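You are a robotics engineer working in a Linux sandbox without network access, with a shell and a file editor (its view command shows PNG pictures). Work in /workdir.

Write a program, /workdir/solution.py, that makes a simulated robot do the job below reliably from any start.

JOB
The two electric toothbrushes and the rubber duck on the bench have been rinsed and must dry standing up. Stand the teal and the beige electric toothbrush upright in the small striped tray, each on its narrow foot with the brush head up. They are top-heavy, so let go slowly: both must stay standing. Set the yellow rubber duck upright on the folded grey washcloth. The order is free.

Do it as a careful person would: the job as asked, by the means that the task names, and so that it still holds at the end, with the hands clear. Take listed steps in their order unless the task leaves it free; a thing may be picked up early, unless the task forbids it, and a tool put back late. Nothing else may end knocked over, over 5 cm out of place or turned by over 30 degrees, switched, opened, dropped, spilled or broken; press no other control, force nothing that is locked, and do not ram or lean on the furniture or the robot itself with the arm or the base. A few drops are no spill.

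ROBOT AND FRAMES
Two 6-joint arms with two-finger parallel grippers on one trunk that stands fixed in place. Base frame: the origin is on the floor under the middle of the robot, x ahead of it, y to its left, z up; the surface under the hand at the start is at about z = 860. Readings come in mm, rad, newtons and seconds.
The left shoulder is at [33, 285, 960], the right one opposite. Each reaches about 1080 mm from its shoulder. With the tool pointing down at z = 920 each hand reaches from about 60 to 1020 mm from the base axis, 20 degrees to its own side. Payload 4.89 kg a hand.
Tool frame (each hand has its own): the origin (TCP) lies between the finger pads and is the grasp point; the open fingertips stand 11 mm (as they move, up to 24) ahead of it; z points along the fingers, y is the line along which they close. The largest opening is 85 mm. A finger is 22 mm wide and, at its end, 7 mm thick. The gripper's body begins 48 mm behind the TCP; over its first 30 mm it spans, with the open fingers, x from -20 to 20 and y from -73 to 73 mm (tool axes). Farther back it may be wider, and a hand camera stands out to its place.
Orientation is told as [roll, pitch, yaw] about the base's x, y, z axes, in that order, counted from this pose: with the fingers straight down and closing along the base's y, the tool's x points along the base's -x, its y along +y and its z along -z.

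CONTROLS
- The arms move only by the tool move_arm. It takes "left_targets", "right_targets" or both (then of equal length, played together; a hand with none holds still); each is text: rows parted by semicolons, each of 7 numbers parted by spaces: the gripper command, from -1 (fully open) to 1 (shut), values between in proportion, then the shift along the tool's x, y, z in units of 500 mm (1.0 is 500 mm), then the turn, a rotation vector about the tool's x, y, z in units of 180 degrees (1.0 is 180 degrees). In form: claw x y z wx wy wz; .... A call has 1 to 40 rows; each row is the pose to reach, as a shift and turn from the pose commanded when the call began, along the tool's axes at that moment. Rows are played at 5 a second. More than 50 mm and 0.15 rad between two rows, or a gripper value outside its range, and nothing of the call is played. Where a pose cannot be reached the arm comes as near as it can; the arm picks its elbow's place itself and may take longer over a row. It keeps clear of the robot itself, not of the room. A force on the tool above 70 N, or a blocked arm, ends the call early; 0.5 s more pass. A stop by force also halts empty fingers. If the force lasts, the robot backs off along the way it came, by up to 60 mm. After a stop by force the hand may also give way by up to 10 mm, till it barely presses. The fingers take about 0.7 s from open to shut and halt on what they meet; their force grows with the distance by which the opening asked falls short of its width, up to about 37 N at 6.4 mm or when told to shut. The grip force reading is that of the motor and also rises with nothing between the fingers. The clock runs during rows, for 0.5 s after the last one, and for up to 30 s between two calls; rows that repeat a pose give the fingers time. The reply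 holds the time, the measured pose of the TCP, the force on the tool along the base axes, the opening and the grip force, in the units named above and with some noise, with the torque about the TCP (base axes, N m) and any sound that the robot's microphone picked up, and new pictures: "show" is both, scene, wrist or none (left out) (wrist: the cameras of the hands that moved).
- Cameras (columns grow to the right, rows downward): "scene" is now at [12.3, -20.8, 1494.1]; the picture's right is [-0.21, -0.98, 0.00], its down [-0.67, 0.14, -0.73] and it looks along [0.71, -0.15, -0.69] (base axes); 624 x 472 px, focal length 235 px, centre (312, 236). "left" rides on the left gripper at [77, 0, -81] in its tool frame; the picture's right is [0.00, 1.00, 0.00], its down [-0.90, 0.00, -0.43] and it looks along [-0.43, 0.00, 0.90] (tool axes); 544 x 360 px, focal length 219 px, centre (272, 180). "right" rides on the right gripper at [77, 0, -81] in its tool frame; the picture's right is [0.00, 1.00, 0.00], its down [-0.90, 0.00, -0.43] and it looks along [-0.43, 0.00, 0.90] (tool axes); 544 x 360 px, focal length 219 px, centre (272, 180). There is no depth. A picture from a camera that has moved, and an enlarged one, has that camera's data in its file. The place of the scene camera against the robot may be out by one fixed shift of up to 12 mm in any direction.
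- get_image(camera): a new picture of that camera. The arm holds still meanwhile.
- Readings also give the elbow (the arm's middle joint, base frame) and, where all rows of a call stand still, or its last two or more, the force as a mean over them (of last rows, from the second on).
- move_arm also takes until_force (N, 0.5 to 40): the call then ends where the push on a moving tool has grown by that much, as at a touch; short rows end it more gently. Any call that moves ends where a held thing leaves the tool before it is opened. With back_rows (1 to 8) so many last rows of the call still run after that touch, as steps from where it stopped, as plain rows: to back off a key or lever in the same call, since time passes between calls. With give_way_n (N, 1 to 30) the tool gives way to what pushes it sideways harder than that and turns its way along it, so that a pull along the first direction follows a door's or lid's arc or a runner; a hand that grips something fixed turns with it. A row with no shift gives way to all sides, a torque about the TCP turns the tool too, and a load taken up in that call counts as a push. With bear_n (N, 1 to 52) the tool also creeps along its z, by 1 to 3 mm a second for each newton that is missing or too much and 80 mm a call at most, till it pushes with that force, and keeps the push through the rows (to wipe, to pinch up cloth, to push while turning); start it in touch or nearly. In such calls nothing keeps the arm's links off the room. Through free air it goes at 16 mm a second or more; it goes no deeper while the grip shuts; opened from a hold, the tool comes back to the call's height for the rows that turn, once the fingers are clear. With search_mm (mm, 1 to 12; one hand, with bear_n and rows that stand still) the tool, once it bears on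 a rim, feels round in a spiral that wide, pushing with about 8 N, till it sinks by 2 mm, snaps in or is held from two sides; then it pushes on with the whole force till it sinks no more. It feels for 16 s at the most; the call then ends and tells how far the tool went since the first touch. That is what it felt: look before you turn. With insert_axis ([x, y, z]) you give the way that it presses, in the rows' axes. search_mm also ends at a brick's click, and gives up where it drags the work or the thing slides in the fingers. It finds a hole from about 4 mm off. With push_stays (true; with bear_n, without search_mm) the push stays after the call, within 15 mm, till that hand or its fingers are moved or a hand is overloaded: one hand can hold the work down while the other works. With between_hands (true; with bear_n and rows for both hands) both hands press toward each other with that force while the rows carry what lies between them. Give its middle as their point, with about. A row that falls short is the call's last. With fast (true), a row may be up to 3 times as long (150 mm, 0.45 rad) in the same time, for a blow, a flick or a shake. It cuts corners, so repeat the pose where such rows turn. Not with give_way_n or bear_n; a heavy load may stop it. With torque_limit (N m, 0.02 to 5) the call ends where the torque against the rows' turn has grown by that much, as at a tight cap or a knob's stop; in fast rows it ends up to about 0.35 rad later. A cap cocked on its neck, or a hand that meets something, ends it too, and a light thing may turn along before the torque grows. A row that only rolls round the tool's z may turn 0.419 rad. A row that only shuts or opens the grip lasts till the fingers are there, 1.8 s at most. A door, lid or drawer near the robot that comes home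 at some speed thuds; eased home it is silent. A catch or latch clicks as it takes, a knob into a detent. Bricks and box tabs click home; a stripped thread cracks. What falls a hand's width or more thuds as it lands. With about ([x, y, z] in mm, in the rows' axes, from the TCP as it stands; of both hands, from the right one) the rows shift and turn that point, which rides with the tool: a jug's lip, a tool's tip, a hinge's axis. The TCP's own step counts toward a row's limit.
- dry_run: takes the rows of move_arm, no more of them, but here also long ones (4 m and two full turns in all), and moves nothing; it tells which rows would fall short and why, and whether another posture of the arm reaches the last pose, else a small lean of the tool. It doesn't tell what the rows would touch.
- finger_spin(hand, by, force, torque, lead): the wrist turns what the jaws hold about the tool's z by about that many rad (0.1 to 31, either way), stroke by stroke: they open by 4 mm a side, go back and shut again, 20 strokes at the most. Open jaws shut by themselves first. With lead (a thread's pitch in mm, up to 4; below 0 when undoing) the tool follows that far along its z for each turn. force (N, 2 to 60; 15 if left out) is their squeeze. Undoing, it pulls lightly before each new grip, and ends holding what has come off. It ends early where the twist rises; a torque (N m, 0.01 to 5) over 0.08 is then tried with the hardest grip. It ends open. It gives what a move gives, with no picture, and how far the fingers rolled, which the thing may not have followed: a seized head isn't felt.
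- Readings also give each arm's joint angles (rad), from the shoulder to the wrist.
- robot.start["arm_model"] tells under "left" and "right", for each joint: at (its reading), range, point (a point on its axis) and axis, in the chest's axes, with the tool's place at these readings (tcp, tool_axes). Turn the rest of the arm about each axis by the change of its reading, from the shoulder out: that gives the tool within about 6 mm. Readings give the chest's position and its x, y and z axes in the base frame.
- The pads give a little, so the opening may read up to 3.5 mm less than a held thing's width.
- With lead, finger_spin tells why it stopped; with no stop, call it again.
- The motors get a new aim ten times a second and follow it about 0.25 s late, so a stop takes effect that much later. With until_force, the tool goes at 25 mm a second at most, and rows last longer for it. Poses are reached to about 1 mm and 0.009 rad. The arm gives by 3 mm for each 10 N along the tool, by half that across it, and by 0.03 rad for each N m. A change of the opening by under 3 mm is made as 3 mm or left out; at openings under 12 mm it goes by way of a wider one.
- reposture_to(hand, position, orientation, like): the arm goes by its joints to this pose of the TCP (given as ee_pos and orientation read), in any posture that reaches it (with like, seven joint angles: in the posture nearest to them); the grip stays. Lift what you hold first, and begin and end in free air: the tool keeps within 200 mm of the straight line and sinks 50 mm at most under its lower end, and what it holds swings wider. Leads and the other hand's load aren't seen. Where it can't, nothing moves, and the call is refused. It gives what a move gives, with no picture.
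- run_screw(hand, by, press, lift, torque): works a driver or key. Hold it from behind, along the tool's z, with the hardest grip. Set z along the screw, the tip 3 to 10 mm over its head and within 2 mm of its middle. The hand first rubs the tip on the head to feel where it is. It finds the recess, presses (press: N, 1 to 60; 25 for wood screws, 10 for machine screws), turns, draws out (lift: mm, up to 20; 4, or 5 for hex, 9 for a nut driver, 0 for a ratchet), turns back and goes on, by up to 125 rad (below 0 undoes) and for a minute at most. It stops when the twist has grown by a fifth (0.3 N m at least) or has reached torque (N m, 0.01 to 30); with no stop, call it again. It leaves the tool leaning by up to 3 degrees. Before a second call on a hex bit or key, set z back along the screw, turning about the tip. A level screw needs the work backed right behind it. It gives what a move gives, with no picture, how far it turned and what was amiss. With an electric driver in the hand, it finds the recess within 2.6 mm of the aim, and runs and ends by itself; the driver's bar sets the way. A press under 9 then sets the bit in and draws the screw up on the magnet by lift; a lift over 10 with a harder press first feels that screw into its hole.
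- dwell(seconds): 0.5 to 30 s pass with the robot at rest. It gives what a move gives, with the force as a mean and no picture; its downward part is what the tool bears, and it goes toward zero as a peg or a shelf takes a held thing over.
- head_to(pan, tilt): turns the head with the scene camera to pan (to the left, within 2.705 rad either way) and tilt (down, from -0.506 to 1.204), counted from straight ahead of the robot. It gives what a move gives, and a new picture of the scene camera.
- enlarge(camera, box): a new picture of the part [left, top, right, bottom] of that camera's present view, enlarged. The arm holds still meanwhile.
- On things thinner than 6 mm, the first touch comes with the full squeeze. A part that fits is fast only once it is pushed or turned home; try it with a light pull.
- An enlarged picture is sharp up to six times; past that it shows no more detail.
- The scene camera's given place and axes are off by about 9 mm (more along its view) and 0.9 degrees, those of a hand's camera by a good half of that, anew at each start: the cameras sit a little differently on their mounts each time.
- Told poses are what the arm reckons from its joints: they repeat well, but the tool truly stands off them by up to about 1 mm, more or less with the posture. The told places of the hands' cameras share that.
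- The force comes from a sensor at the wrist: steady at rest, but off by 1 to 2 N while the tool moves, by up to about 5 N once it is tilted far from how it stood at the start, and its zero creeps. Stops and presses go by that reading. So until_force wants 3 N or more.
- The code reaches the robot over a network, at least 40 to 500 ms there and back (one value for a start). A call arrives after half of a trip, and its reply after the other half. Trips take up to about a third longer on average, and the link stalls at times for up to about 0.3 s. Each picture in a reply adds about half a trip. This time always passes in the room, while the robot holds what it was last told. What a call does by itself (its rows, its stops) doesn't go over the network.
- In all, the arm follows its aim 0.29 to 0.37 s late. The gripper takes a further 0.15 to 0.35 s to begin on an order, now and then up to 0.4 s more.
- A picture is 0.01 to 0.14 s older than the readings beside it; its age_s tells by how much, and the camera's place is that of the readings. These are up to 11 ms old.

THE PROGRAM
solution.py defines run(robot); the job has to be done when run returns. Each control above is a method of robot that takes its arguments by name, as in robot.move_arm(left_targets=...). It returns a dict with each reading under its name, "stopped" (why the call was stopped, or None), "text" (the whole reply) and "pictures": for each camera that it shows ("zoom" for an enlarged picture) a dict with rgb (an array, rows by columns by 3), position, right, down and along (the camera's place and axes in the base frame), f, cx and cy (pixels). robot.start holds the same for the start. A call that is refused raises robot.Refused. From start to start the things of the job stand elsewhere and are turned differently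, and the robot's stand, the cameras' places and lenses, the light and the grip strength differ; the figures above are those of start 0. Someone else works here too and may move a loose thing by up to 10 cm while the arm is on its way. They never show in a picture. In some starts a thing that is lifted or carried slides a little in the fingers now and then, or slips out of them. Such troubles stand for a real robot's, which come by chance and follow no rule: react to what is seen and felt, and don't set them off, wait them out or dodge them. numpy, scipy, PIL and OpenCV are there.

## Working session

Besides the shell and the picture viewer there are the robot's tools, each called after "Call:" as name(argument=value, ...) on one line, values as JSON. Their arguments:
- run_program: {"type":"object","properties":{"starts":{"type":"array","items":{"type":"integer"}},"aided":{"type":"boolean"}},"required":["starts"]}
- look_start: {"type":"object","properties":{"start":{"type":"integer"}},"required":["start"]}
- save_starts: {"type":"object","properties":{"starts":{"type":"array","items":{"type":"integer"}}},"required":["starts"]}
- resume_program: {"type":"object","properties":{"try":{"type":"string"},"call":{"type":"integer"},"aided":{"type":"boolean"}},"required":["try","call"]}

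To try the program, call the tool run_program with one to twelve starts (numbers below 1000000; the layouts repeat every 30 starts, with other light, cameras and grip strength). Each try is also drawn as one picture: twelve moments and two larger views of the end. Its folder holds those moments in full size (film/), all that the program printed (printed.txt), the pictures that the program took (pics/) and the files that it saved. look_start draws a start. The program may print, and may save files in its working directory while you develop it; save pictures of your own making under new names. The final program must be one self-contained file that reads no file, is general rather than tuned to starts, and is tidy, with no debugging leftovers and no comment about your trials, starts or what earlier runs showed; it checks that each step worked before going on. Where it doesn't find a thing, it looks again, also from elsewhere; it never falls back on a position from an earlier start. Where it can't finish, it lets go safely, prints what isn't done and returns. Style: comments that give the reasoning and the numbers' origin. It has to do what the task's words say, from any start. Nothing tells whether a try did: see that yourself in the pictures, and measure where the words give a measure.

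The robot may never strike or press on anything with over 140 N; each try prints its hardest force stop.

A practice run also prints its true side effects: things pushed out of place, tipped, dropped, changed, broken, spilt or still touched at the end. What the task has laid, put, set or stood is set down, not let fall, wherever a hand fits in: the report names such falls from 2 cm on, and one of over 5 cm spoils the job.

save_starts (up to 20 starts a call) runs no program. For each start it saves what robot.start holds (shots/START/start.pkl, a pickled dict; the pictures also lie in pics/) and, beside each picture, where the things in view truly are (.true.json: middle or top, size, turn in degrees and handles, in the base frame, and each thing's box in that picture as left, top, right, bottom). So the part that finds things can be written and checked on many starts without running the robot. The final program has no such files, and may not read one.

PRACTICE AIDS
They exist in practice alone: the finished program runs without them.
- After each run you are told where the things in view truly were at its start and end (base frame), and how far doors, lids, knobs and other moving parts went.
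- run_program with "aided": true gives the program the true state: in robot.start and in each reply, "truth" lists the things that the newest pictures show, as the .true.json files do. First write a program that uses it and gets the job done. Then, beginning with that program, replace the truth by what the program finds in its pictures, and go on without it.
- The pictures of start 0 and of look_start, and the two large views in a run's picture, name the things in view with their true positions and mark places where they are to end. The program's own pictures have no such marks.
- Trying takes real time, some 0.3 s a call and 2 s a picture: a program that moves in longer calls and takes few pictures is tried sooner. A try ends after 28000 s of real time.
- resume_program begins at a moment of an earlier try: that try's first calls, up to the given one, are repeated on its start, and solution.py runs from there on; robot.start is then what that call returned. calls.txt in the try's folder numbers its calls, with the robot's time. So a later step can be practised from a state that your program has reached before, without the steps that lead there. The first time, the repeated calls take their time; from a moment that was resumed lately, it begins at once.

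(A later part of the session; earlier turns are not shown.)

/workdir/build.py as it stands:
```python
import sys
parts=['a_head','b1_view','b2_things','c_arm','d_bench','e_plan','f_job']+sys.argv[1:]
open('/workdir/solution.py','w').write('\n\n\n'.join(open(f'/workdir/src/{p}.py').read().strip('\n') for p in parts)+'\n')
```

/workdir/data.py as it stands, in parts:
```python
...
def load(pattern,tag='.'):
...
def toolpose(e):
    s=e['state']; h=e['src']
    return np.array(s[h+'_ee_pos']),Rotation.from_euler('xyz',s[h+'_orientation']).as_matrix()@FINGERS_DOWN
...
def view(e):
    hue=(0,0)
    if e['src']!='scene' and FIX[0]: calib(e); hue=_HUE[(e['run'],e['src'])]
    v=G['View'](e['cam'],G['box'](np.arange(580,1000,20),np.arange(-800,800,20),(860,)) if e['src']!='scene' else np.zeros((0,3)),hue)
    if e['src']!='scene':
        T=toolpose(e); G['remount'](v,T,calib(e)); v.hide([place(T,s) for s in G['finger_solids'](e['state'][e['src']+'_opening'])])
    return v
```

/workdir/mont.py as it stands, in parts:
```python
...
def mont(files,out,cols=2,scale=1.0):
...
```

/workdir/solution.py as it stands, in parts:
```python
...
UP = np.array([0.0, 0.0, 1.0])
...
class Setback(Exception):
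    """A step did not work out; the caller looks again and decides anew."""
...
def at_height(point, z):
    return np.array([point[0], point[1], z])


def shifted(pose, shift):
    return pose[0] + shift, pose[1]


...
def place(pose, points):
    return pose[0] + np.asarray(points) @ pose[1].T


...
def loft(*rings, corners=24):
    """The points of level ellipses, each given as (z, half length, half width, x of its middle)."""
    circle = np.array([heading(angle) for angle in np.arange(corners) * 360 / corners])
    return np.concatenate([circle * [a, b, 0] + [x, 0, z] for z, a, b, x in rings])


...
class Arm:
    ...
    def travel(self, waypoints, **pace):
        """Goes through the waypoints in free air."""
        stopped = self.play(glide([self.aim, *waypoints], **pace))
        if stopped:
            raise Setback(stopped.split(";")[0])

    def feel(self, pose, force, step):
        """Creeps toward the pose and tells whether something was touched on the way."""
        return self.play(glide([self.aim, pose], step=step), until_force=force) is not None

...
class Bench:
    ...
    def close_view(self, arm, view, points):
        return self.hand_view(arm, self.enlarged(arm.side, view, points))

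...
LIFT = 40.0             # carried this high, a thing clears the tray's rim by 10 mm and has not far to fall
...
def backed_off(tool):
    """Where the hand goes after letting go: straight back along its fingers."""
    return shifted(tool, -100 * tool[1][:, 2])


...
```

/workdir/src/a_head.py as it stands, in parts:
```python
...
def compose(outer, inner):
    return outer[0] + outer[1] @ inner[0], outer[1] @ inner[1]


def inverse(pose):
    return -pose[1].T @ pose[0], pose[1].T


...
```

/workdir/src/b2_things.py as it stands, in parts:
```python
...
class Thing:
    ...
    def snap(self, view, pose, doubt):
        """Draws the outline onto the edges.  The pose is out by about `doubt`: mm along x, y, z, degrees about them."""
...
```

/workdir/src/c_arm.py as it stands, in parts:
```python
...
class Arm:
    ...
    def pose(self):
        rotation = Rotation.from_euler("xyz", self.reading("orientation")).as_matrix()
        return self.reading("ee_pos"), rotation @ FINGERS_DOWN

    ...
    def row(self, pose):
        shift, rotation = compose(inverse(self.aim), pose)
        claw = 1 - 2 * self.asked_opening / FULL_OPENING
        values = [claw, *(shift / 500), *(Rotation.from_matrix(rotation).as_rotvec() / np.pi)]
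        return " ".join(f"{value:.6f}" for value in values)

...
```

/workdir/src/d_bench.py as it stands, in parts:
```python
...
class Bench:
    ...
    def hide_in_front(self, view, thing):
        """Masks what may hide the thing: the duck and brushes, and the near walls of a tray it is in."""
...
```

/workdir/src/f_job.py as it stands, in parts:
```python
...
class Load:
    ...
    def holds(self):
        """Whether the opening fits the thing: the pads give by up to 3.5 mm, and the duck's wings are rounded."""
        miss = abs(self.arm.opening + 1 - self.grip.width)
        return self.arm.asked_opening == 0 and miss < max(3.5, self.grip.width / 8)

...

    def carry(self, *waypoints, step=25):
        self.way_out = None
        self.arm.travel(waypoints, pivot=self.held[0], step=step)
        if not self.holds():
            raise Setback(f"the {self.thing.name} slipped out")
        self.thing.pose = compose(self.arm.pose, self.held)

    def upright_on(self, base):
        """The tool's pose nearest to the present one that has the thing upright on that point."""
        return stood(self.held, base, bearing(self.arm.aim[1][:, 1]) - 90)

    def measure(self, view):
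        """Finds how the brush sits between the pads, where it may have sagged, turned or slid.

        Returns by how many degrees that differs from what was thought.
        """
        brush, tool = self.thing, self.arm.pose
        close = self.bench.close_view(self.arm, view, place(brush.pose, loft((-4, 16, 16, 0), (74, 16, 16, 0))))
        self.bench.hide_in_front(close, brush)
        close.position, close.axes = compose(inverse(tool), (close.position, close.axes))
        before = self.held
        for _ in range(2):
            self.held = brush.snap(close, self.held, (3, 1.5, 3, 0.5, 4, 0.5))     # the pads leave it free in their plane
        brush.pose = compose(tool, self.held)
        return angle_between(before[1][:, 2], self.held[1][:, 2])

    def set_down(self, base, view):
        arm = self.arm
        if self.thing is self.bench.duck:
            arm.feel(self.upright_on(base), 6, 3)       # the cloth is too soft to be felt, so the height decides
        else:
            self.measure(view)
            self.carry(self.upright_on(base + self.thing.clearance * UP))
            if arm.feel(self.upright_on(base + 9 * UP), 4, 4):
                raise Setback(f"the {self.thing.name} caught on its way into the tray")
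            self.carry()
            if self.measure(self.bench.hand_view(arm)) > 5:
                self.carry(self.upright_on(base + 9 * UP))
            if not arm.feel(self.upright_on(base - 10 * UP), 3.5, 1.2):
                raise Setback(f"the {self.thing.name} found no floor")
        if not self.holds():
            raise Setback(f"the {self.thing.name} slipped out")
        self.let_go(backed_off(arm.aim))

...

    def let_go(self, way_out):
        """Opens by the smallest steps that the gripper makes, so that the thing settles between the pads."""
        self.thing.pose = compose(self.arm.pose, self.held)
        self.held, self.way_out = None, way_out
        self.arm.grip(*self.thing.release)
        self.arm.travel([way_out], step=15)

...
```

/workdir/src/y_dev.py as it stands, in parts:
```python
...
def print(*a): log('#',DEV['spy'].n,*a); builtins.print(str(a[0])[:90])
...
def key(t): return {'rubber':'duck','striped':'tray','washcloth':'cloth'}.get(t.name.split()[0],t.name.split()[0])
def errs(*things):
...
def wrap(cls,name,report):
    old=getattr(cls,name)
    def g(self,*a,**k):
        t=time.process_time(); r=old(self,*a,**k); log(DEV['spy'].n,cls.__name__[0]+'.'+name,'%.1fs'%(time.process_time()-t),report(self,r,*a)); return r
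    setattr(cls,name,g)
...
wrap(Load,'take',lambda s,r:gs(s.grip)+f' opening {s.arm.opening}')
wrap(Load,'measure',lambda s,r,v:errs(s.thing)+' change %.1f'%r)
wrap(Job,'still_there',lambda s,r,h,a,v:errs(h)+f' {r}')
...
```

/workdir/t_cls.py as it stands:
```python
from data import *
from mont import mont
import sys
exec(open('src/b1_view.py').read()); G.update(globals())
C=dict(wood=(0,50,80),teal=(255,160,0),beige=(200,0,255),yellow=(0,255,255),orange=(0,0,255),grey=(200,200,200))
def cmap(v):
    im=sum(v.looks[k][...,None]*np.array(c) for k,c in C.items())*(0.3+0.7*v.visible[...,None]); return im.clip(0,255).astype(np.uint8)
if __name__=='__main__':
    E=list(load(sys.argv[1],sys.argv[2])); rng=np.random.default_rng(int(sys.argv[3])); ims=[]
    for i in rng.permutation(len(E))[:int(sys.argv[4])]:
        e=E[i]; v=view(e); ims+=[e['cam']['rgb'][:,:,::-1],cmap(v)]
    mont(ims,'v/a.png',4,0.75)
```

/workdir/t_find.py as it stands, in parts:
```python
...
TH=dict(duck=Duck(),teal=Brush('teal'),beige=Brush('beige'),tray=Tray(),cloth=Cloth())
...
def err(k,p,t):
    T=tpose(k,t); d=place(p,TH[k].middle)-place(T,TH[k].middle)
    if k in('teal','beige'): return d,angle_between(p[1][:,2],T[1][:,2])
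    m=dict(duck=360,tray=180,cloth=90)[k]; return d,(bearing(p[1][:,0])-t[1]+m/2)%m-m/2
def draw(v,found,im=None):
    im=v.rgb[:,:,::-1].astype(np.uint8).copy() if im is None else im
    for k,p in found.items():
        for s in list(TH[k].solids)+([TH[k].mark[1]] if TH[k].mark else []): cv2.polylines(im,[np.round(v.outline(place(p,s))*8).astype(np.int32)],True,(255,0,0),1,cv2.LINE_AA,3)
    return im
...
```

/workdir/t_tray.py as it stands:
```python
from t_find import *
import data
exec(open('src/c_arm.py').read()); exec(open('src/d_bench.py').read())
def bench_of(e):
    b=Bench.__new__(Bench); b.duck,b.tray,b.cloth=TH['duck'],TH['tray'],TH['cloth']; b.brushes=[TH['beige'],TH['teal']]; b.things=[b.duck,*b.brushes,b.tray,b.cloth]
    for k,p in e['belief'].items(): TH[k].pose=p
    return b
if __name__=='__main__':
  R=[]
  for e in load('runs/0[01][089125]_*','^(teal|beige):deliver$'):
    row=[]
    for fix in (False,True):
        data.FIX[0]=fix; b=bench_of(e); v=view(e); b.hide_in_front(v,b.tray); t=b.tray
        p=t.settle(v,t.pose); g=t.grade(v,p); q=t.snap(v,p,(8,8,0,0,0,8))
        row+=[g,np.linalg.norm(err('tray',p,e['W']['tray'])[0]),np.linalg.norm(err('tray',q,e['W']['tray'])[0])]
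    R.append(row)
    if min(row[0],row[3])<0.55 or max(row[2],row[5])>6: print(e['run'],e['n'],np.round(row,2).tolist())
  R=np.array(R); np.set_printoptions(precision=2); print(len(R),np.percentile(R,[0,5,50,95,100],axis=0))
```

```bash
cd /workdir && for s in 68 62 71; do echo == $s; grep -v -E "survey|look_down" runs/016_start$s/log.txt | cut -c1-120; done
```

```text
== 68
start duck [-2 1 -0] 1 | beige [ 2 -1 -0] 3.7 | teal [ 2 -0 -0] 1.7 | tray [-2 1 0] -0 | cloth [-5 1 0] 0 ['left', 'righ
14 L.take 0.1s left cost 16 lean 90 open 85.0 s 25 opening 67.6
16 J.still_there 0.0s cloth [-6 -1 0] -2 True
18 J.still_there 0.0s cloth [-5 -0 0] -2 True
21 L.let_go 0.0s [ 609.  -138.7  881.5] heading -53
23 J.confirm 0.0s duck [ 1 0 -0] -0
30 J.gauge 0.1s beige [ 0 -1 -0] 0.6 z 876
30 P.relay 1.3s 40 left cost 17 lean -0 open 60 s 72 [-100.   20.    0.] -1
   # 37 STOP stopped in row 3 (left hand): the held thing left the tool; the commanded pose is now the 
   # 37 heard: click
# 39 Setback: stopped in row 3 (left hand): the held thing left the tool.
46 J.gauge 0.1s beige [ 0 -1 -0] 0.3 z 876
46 P.relay 1.0s 39 left cost 17 lean -0 open 60 s 72 [-80.  40.   0.] -2
53 L.take 0.1s left cost 17 lean -0 open 60 s 72 opening 27.3
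   # 54 STOP stopped in row 4 (left hand): the held thing left the tool; the commanded pose is now the 
   # 54 heard: click
# 56 Setback: stopped in row 4 (left hand): the held thing left the tool.
63 J.gauge 0.0s beige [-1 0 -0] 0.9 z 876
   # 70 STOP stopped in row 3 (left hand): the held thing left the tool; the commanded pose is now the 
   # 70 heard: click, click
# 72 Setback: stopped in row 3 (left hand): the held thing left the tool.
79 J.gauge 0.1s beige [ 1 -1 -0] 0.2 z 876
86 L.take 0.1s left cost 25 lean 30 open 60 s 72 opening 27.3
   # 87 STOP stopped in row 13 (left hand): the held thing left the tool; the commanded pose is now the
   # 87 heard: thud, thud
# 89 Setback: stopped in row 13 (left hand): the held thing left the tool.
99 B.triangulate 0.0s teal [-1 0 0] 1.1 z 877
99 J.gauge 0.2s teal [-0 0 -0] 0.5 z 876
106 L.take 0.1s left cost 19 lean 35 open 60 s 72 opening 27.3
108 J.still_there 0.1s tray [-0 1 0] -1 True
110 J.still_there 0.1s tray [-0 1 0] -0 True
111 L.measure 0.1s teal [-1 1 -0] 0.6 change 0.7
115 L.measure 0.1s teal [-0 0 0] 0.8 change 0.5
   # 116 STOP stopped in row 11 (left hand): the force on the tool changed by as much as was asked; the 
118 L.let_go 0.0s [636.6 225.2 864.6] heading -40
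120 J.confirm 0.0s teal [-0 -0 1] 0.3
127 J.gauge 0.0s beige [-1 2 2] 2.5 z 876
127 P.relay 0.3s 34 right cost 16 lean -0 open 60 s 72 [-20.   0.   0.] -10
135 L.take 0.1s right cost 40 lean 30 open 60 s 58 opening 27.6
137 J.still_there 1.7s tray [1 0 0] -2 True
139 J.still_there 0.1s tray [0 0 0] -1 True
140 L.measure 0.1s beige [-1 -1 -0] 0.5 change 2.0
144 L.measure 0.1s beige [-2 -2 0] 4.6 change 4.0
   # 145 STOP stopped in row 10 (right hand): the force on the tool changed by as much as was asked; the
147 L.let_go 0.0s [584.9 167.6 864.7] heading 40
149 J.confirm 0.0s beige [ 0 -0 1] 2.4
END t 239.1 {'beige': (array([583., 166., 939.]), 0), 'teal': (array([637., 225., 939.]), 0), 'tray': (array([610., 195.
== 62
start duck [-2 -2 -0] 2 | beige NONE | teal [ 2 -1 -0] 1.5 | tray [-2 -1 0] -1 | cloth [-1 -5 0] -1 ['left', 'right']
# 13 Setback: the rubber duck is not where it was.
26 L.take 0.1s right cost 15 lean 90 open 85.0 s 25 opening 67.5
28 J.still_there 0.0s cloth [ 2 -4 0] -1 True
30 J.still_there 0.0s cloth [ 1 -3 0] -1 True
33 L.let_go 0.0s [ 576.6 -442.1  883.9] heading -78
35 J.confirm 0.1s duck [ 1 -5 2] -1
45 B.triangulate 0.0s beige [ 2 -0 1] 0.9 z 878
45 J.gauge 0.2s beige [ 2 0 -0] 0.2 z 876
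45 P.relay 1.0s 52 right cost 16 lean -0 open 60 s 72 [-80.  40.   0.] 0
52 L.take 0.1s right cost 16 lean -0 open 60 s 72 opening 27.3
57 L.let_go 0.0s [601.1  10.5 875.6] heading -0
64 J.gauge 0.1s beige [-1 -1 -0] 0.2 z 876
   # 71 STOP stopped in row 3 (left hand): the held thing left the tool; the commanded pose is now the 
   # 71 heard: click, click, click
# 73 Setback: stopped in row 3 (left hand): the held thing left the tool.
80 J.gauge 0.1s beige [-2 -1 -0] 0.3 z 876
87 L.take 0.1s left cost 29 lean 35 open 60 s 72 opening 27.3
   # 88 STOP stopped in row 12 (left hand): the held thing left the tool; the commanded pose is now the
   # 88 heard: thud, click, click
# 90 Setback: stopped in row 12 (left hand): the held thing left the tool.
100 B.triangulate 0.0s beige [-2 -0 2] 1.8 z 876
100 J.gauge 0.2s beige [-2 -0 2] 2.7 z 876
100 P.relay 0.7s 40 left cost 36 lean 0 open 58 s 133 [  0. -80.   0.] -12
107 L.take 0.1s left cost 36 lean 0 open 58 s 133 opening 25.7
112 L.let_go 0.0s [547.1 -38.1 876.3] heading -12
122 B.triangulate 0.0s teal [-1 -1 0] 1.2 z 877
122 J.gauge 0.2s teal [-1 -1 -0] 0.4 z 876
129 L.take 0.1s left cost 13 lean 40 open 60 s 72 opening 27.3
   # 130 STOP stopped in row 9 (left hand): the held thing left the tool; the commanded pose is now the 
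   # 130 heard: thud
# 132 Setback: stopped in row 9 (left hand): the held thing left the tool.
142 B.triangulate 0.0s teal [-1 -1 2] 1.3 z 876
142 J.gauge 0.2s teal [-2 -0 2] 2.5 z 876
149 L.take 0.1s left cost 14 lean 40 open 60 s 72 opening 27.3
151 J.still_there 0.1s tray [-2 -1 0] 0 True
153 J.still_there 0.1s tray [-1 -0 0] -0 True
154 L.measure 0.1s teal [-1 1 1] 1.6 change 1.2
158 L.measure 0.1s teal [-1 0 0] 0.8 change 0.5
   # 159 STOP stopped in row 10 (left hand): the force on the tool changed by as much as was asked; the 
161 L.let_go 0.0s [593.1 151.1 865. ] heading -40
163 J.confirm 0.1s teal [-1 -1 1] 0.4
170 J.gauge 0.1s beige [ 1 -1 2] 2.5 z 876
177 L.take 0.1s right cost 14 lean 40 open 60 s 72 opening 27.3
179 J.still_there 1.4s tray [1 1 0] -1 True
181 J.still_there 1.6s tray [0 1 0] -0 True
182 L.measure 0.1s beige [0 1 0] 0.4 change 1.7
186 L.measure 0.1s beige [1 1 1] 1.9 change 2.2
   # 187 STOP stopped in row 11 (right hand): the force on the tool changed by as much as was asked; the
189 L.let_go 0.0s [631.5  83.4 864.7] heading 40
191 J.confirm 0.0s beige [1 0 1] 1.3
END t 321.8 {'beige': (array([631.,  84., 939.]), 0), 'teal': (array([594., 152., 939.]), 0), 'tray': (array([613., 117.
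== 71
start duck [-0 4 -0] 4 | beige NONE | teal [-1 2 -0] 1.7 | tray [-2 2 0] 0 | cloth [ 7 -5 0] -0 ['left', 'right']
# 10 Setback: the rubber duck is not where it was.
16 P.relay 1.0s 44 right cost 42 lean 90 open 85.0 s 31 [  20. -120.    0.] 0
23 L.take 0.1s right cost 42 lean 90 open 85.0 s 31 opening 68.0
   # 24 STOP stopped in row 5 (right hand): the held thing left the tool; the commanded pose is now the
# 26 Setback: stopped in row 5 (right hand): the held thing left the tool.
39 L.take 0.1s right cost 15 lean 90 open 85.0 s 25 opening 68.0
41 J.still_there 0.0s cloth [ 4 -3 0] -0 True
43 J.still_there 0.0s cloth [ 3 -3 0] -0 True
46 L.let_go 0.0s [ 617.4 -351.8  881.4] heading 78
48 J.confirm 0.0s duck [ 0 0 -0] -0
58 B.triangulate 0.0s beige [ 4 -1 -0] 1.5 z 877
58 J.gauge 0.2s beige [ 4 -1 -0] 0.4 z 876
58 P.relay 1.1s 59 right cost 16 lean -0 open 60 s 72 [-40. -40.   0.] 0
65 L.take 0.1s right cost 16 lean -0 open 60 s 72 opening 26.9
70 L.let_go 0.0s [643.3 -72.  877.4] heading 0
77 J.gauge 0.1s beige [ 5 0 -2] 1.7 z 876
84 L.take 0.1s right cost 25 lean 30 open 60 s 72 opening 26.9
   # 85 STOP stopped in row 12 (right hand): the held thing left the tool; the commanded pose is now th
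   # 85 heard: thud, click, click, click
# 87 Setback: stopped in row 12 (right hand): the held thing left the tool.
97 B.triangulate 0.0s beige [ 3 -1 1] 1.5 z 878
97 J.gauge 0.2s beige [ 4 -1 -0] 0.1 z 876
97 P.relay 0.4s 30 right cost 15 lean -0 open 60 s 72 [  0. -40.   0.] 12
104 L.take 0.1s right cost 39 lean 30 open 60 s 58 opening 27.5
106 J.still_there 0.1s tray [3 2 0] 0 True
108 J.still_there 0.1s tray [2 1 0] -0 True
109 L.measure 0.1s beige [-3 -2 -0] 2.6 change 2.1
113 L.measure 0.1s beige [-1 -2 1] 0.8 change 1.7
   # 114 STOP stopped in row 11 (right hand): the force on the tool changed by as much as was asked; the
116 L.let_go 0.0s [594.9 -15.1 865. ] heading 40
118 J.confirm 0.0s beige [-0 -1 1] 0.5
128 B.triangulate 0.0s teal [-1 1 -1] 0.8 z 876
128 J.gauge 0.2s teal [-2 1 -0] 0.6 z 876
135 L.take 0.1s left cost 13 lean 40 open 60 s 72 opening 27.2
137 J.still_there 0.0s tray [1 1 0] -0 True
139 J.still_there 0.1s tray [-0 1 0] -0 True
140 L.measure 0.1s teal [ 0 0 -1] 0.8 change 0.9
144 L.measure 0.1s teal [ 1 -0 -2] 1.5 change 2.0
   # 145 STOP stopped in row 12 (left hand): the force on the tool changed by as much as was asked; the 
147 L.let_go 0.0s [561.2  57.7 862.7] heading -40
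149 J.confirm 0.0s teal [ 0 -0 -1] 1.1
END t 219.7 {'beige': (array([596., -14., 939.]), 0), 'teal': (array([562.,  57., 939.]), 0), 'tray': (array([578.,  20.
```

```bash
cd /workdir && cat > t_meas.py <<'E'
from t_tray import *
from t_cls import cmap
out={}; ims=[]
for e in load('runs/01[056]_*','deliver/set_down/measure'):
    k=e['tag'].split(':')[0]
    if k not in e['T'] or e['belief'].get(k) is None: continue
    b=bench_of(e); v=view(e); t=TH[k]; b.hide_in_front(v,t); low=t.pose[0][2]<885
    a0=err(k,t.pose,e['T'][k])[1]; row=[a0]
    tool=toolpose(e); v.position,v.axes=compose(inverse(tool),(v.position,v.axes))
    for n,dbt in ((2,4),(1,4),(1,2),(1,1)):
        h=compose(inverse(tool),t.pose)
        for _ in range(n): h=t.snap(v,h,(3,1.5,3,.5,dbt,.5))
        row.append(err(k,compose(tool,h),e['T'][k])[1])
        if n==2 and row[-1]>2.6: ims+=[draw(v,{k:h}),cmap(v)]; print(e['run'],e['n'],low,np.round(row,1),e['T'][k][2:])
    out.setdefault((k,low),[]).append(row)
np.set_printoptions(precision=2)
for k in sorted(out): A=np.array(out[k]); print(k,len(A),A.mean(0),A.max(0))
mont(ims[:16],'v/a.png',4,.8)
E
python3 t_meas.py
```

```text
runs/010_start36 108 True [2.9 4.6] (3, True)
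runs/010_start38 106 True [0.1 4.4] (0, True)
runs/010_start4 80 True [0.1 4. ] (2, False)
runs/010_start7 98 True [0.5 3.3] (0, True)
runs/015_start60 68 True [0.1 3.3] (0, True)
runs/015_start77 62 True [1.2 3. ] (1, True)
runs/015_start85 96 True [1.  3.9] (1, True)
runs/016_start68 144 True [0.7 4.2] (0, True)
('beige', np.False_) 27 [1.15 1.09 1.01 1.01 1.03] [4.71 2.56 2.49 2.74 3.47]
('beige', np.True_) 27 [1.04 1.27 1.09 0.96 0.93] [2.5  4.23 3.17 2.23 2.24]
('teal', np.False_) 27 [0.81 0.9  0.83 0.78 0.71] [4.1  2.35 2.25 2.04 2.13]
('teal', np.True_) 27 [0.9  1.39 1.27 1.08 0.89] [2.95 4.63 4.26 3.96 3.51]
```

View /workdir/v/a.png

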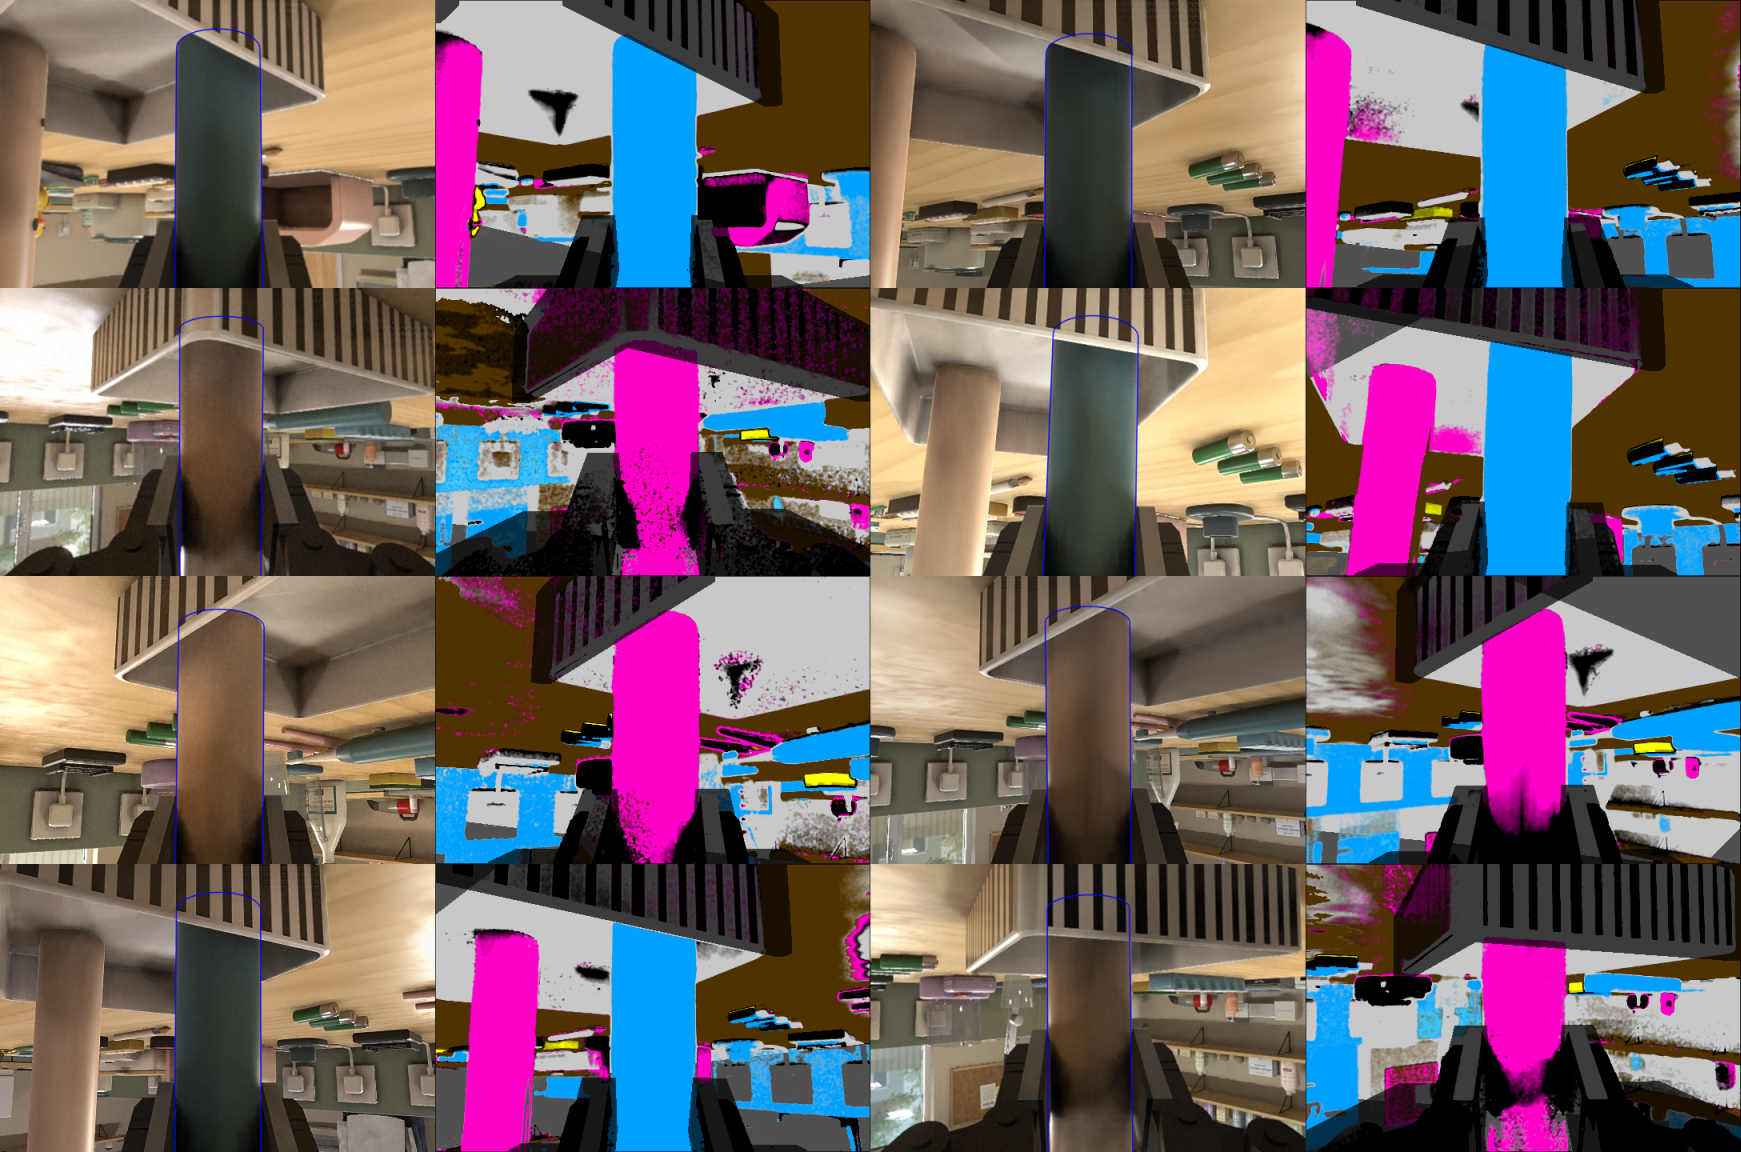

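```bash
cd /workdir && python3 - <<'E'
j=open('src/f_job.py').read()
a=j.index("    def carry(self"); b=j.index("    def upright_on")
j=j[:a]+'''    def check_hold(self):
        if not self.holds():
            raise Setback(f"the {self.thing.name} slipped out")
        self.thing.pose = compose(self.arm.pose, self.held)

    def carry(self, pose, step=25):
        self.way_out = None
        self.arm.travel([pose], pivot=self.held[0], step=step)
        self.check_hold()

    def lower(self, pose, force, step):
        """Creeps toward the pose and tells whether the thing touched something on the way."""
        touched = self.arm.feel(pose, force, step)
        self.check_hold()
        return touched

'''+j[b:]
a=j.index("    def measure(self"); b=j.index("    def let_go")
j=j[:a]+'''    def measure(self, view):
        """Finds how the brush sits between the pads, where it may have sagged, turned or slid."""
        brush = self.thing
        lower_half = place(brush.pose, loft((-4, 16, 16, 0), (74, 16, 16, 0)))
        close = self.bench.close_view(self.arm, view, lower_half)
        self.bench.hide_in_front(close, brush)
        close.position, close.axes = compose(inverse(self.arm.pose), (close.position, close.axes))
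        for _ in range(2):      # the pads leave it free only in their own plane, the tool's x and z
            self.held = brush.snap(close, self.held, (3, 1.5, 3, 0.5, 4, 0.5))

    def set_down(self, base, view):
        """Stands the thing on that point.  A brush stays standing if it leans by less than 9 degrees."""
        if self.thing is self.bench.duck:
            self.lower(self.upright_on(base), 6, 3)     # the cloth is too soft to be felt, so the height decides
        else:
            self.measure(view)
            self.carry(self.upright_on(base + self.thing.clearance * UP))
            if self.lower(self.upright_on(base + 9 * UP), 4, 4):
                raise Setback(f"the {self.thing.name} caught on its way into the tray")
            if not self.lower(self.upright_on(base - 10 * UP), 3.5, 1.2):
                raise Setback(f"the {self.thing.name} found no floor")
        self.let_go(backed_off(self.arm.aim))

    def lay_down(self, pose):
        """Lays the thing on the bench.  It is never pressed down, as a brush may lie on its power key."""
        tool = compose(pose, inverse(self.held))
        self.carry((at_height(tool[0], max(tool[0][2] + LIFT, self.arm.aim[0][2])), tool[1]))
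        if not self.lower(shifted(tool, 12 * UP), 4, 4):
            self.lower(shifted(tool, 1.5 * UP), 3, 0.8)
        self.let_go(shifted(self.arm.aim, 80 * UP))

'''+j[b:]
j=j.replace('''        self.thing.pose = compose(self.arm.pose, self.held)
        self.held, self.way_out = None, way_out''','''        self.held, self.way_out = None, way_out''')
open('src/f_job.py','w').write(j)
y=open('src/y_dev.py').read()
y=y.replace("wrap(Load,'measure',lambda s,r,v:errs(s.thing)+' change %.1f'%r)","wrap(Load,'measure',lambda s,r,v:errs(s.thing)+' -> '+(s.check_hold() or errs(s.thing)))")
open('src/y_dev.py','w').write(y)
E
python3 build.py; awk 'length>115{print FILENAME":"FNR": "length}' src/[a-f]*.py; python3 -m pyflakes solution.py 2>&1 | head; cat src/z_drop.py; wc solution.py
```

```text
src/b1_view.py:164: 117
src/b2_things.py:9: 120
src/b2_things.py:130: 120
src/b2_things.py:188: 116
src/b2_things.py:204: 118
src/b2_things.py:239: 117
src/c_arm.py:30: 116
src/e_plan.py:49: 117
src/e_plan.py:151: 125
src/e_plan.py:166: 118
src/e_plan.py:197: 126
src/e_plan.py:208: 116
src/e_plan.py:219: 123
src/e_plan.py:220: 119
src/e_plan.py:223: 120
src/f_job.py:98: 122
python3.13: No module named pyflakes
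def prelude(job,spy):
    import random
    rnd=random.Random(int(spy.start['left_ee_pos'][0]*10))
    plan={'duck':(2,rnd.uniform(.1,.6)),'beige':(rnd.choice((1,2)),rnd.uniform(.5,1)),'teal':(2,rnd.uniform(.3,1))}
    count={}
    old=Load.carry
    def carry(self,*w,step=25):
        k=key(self.thing)
        if sys._getframe(1).f_code.co_name=='deliver':
            count[k]=count.get(k,0)+1
            if count[k]==plan[k][0]:
                arm=self.arm; ps=glide([arm.aim,*w],self.held[0],5); n=max(1,int(len(ps)*plan[k][1]))
                old(self,ps[n-1]); arm.grip(85,85,85,85,85,85,85,85,85,85); arm.asked_opening=85; spy.get_image(camera='scene')
                log('DROP',k,plan[k],spy.W.get(k)); raise Setback('staged drop '+k)
        old(self,*w,step=step)
    Load.carry=carry
 1507  9327 77278 solution.py
```

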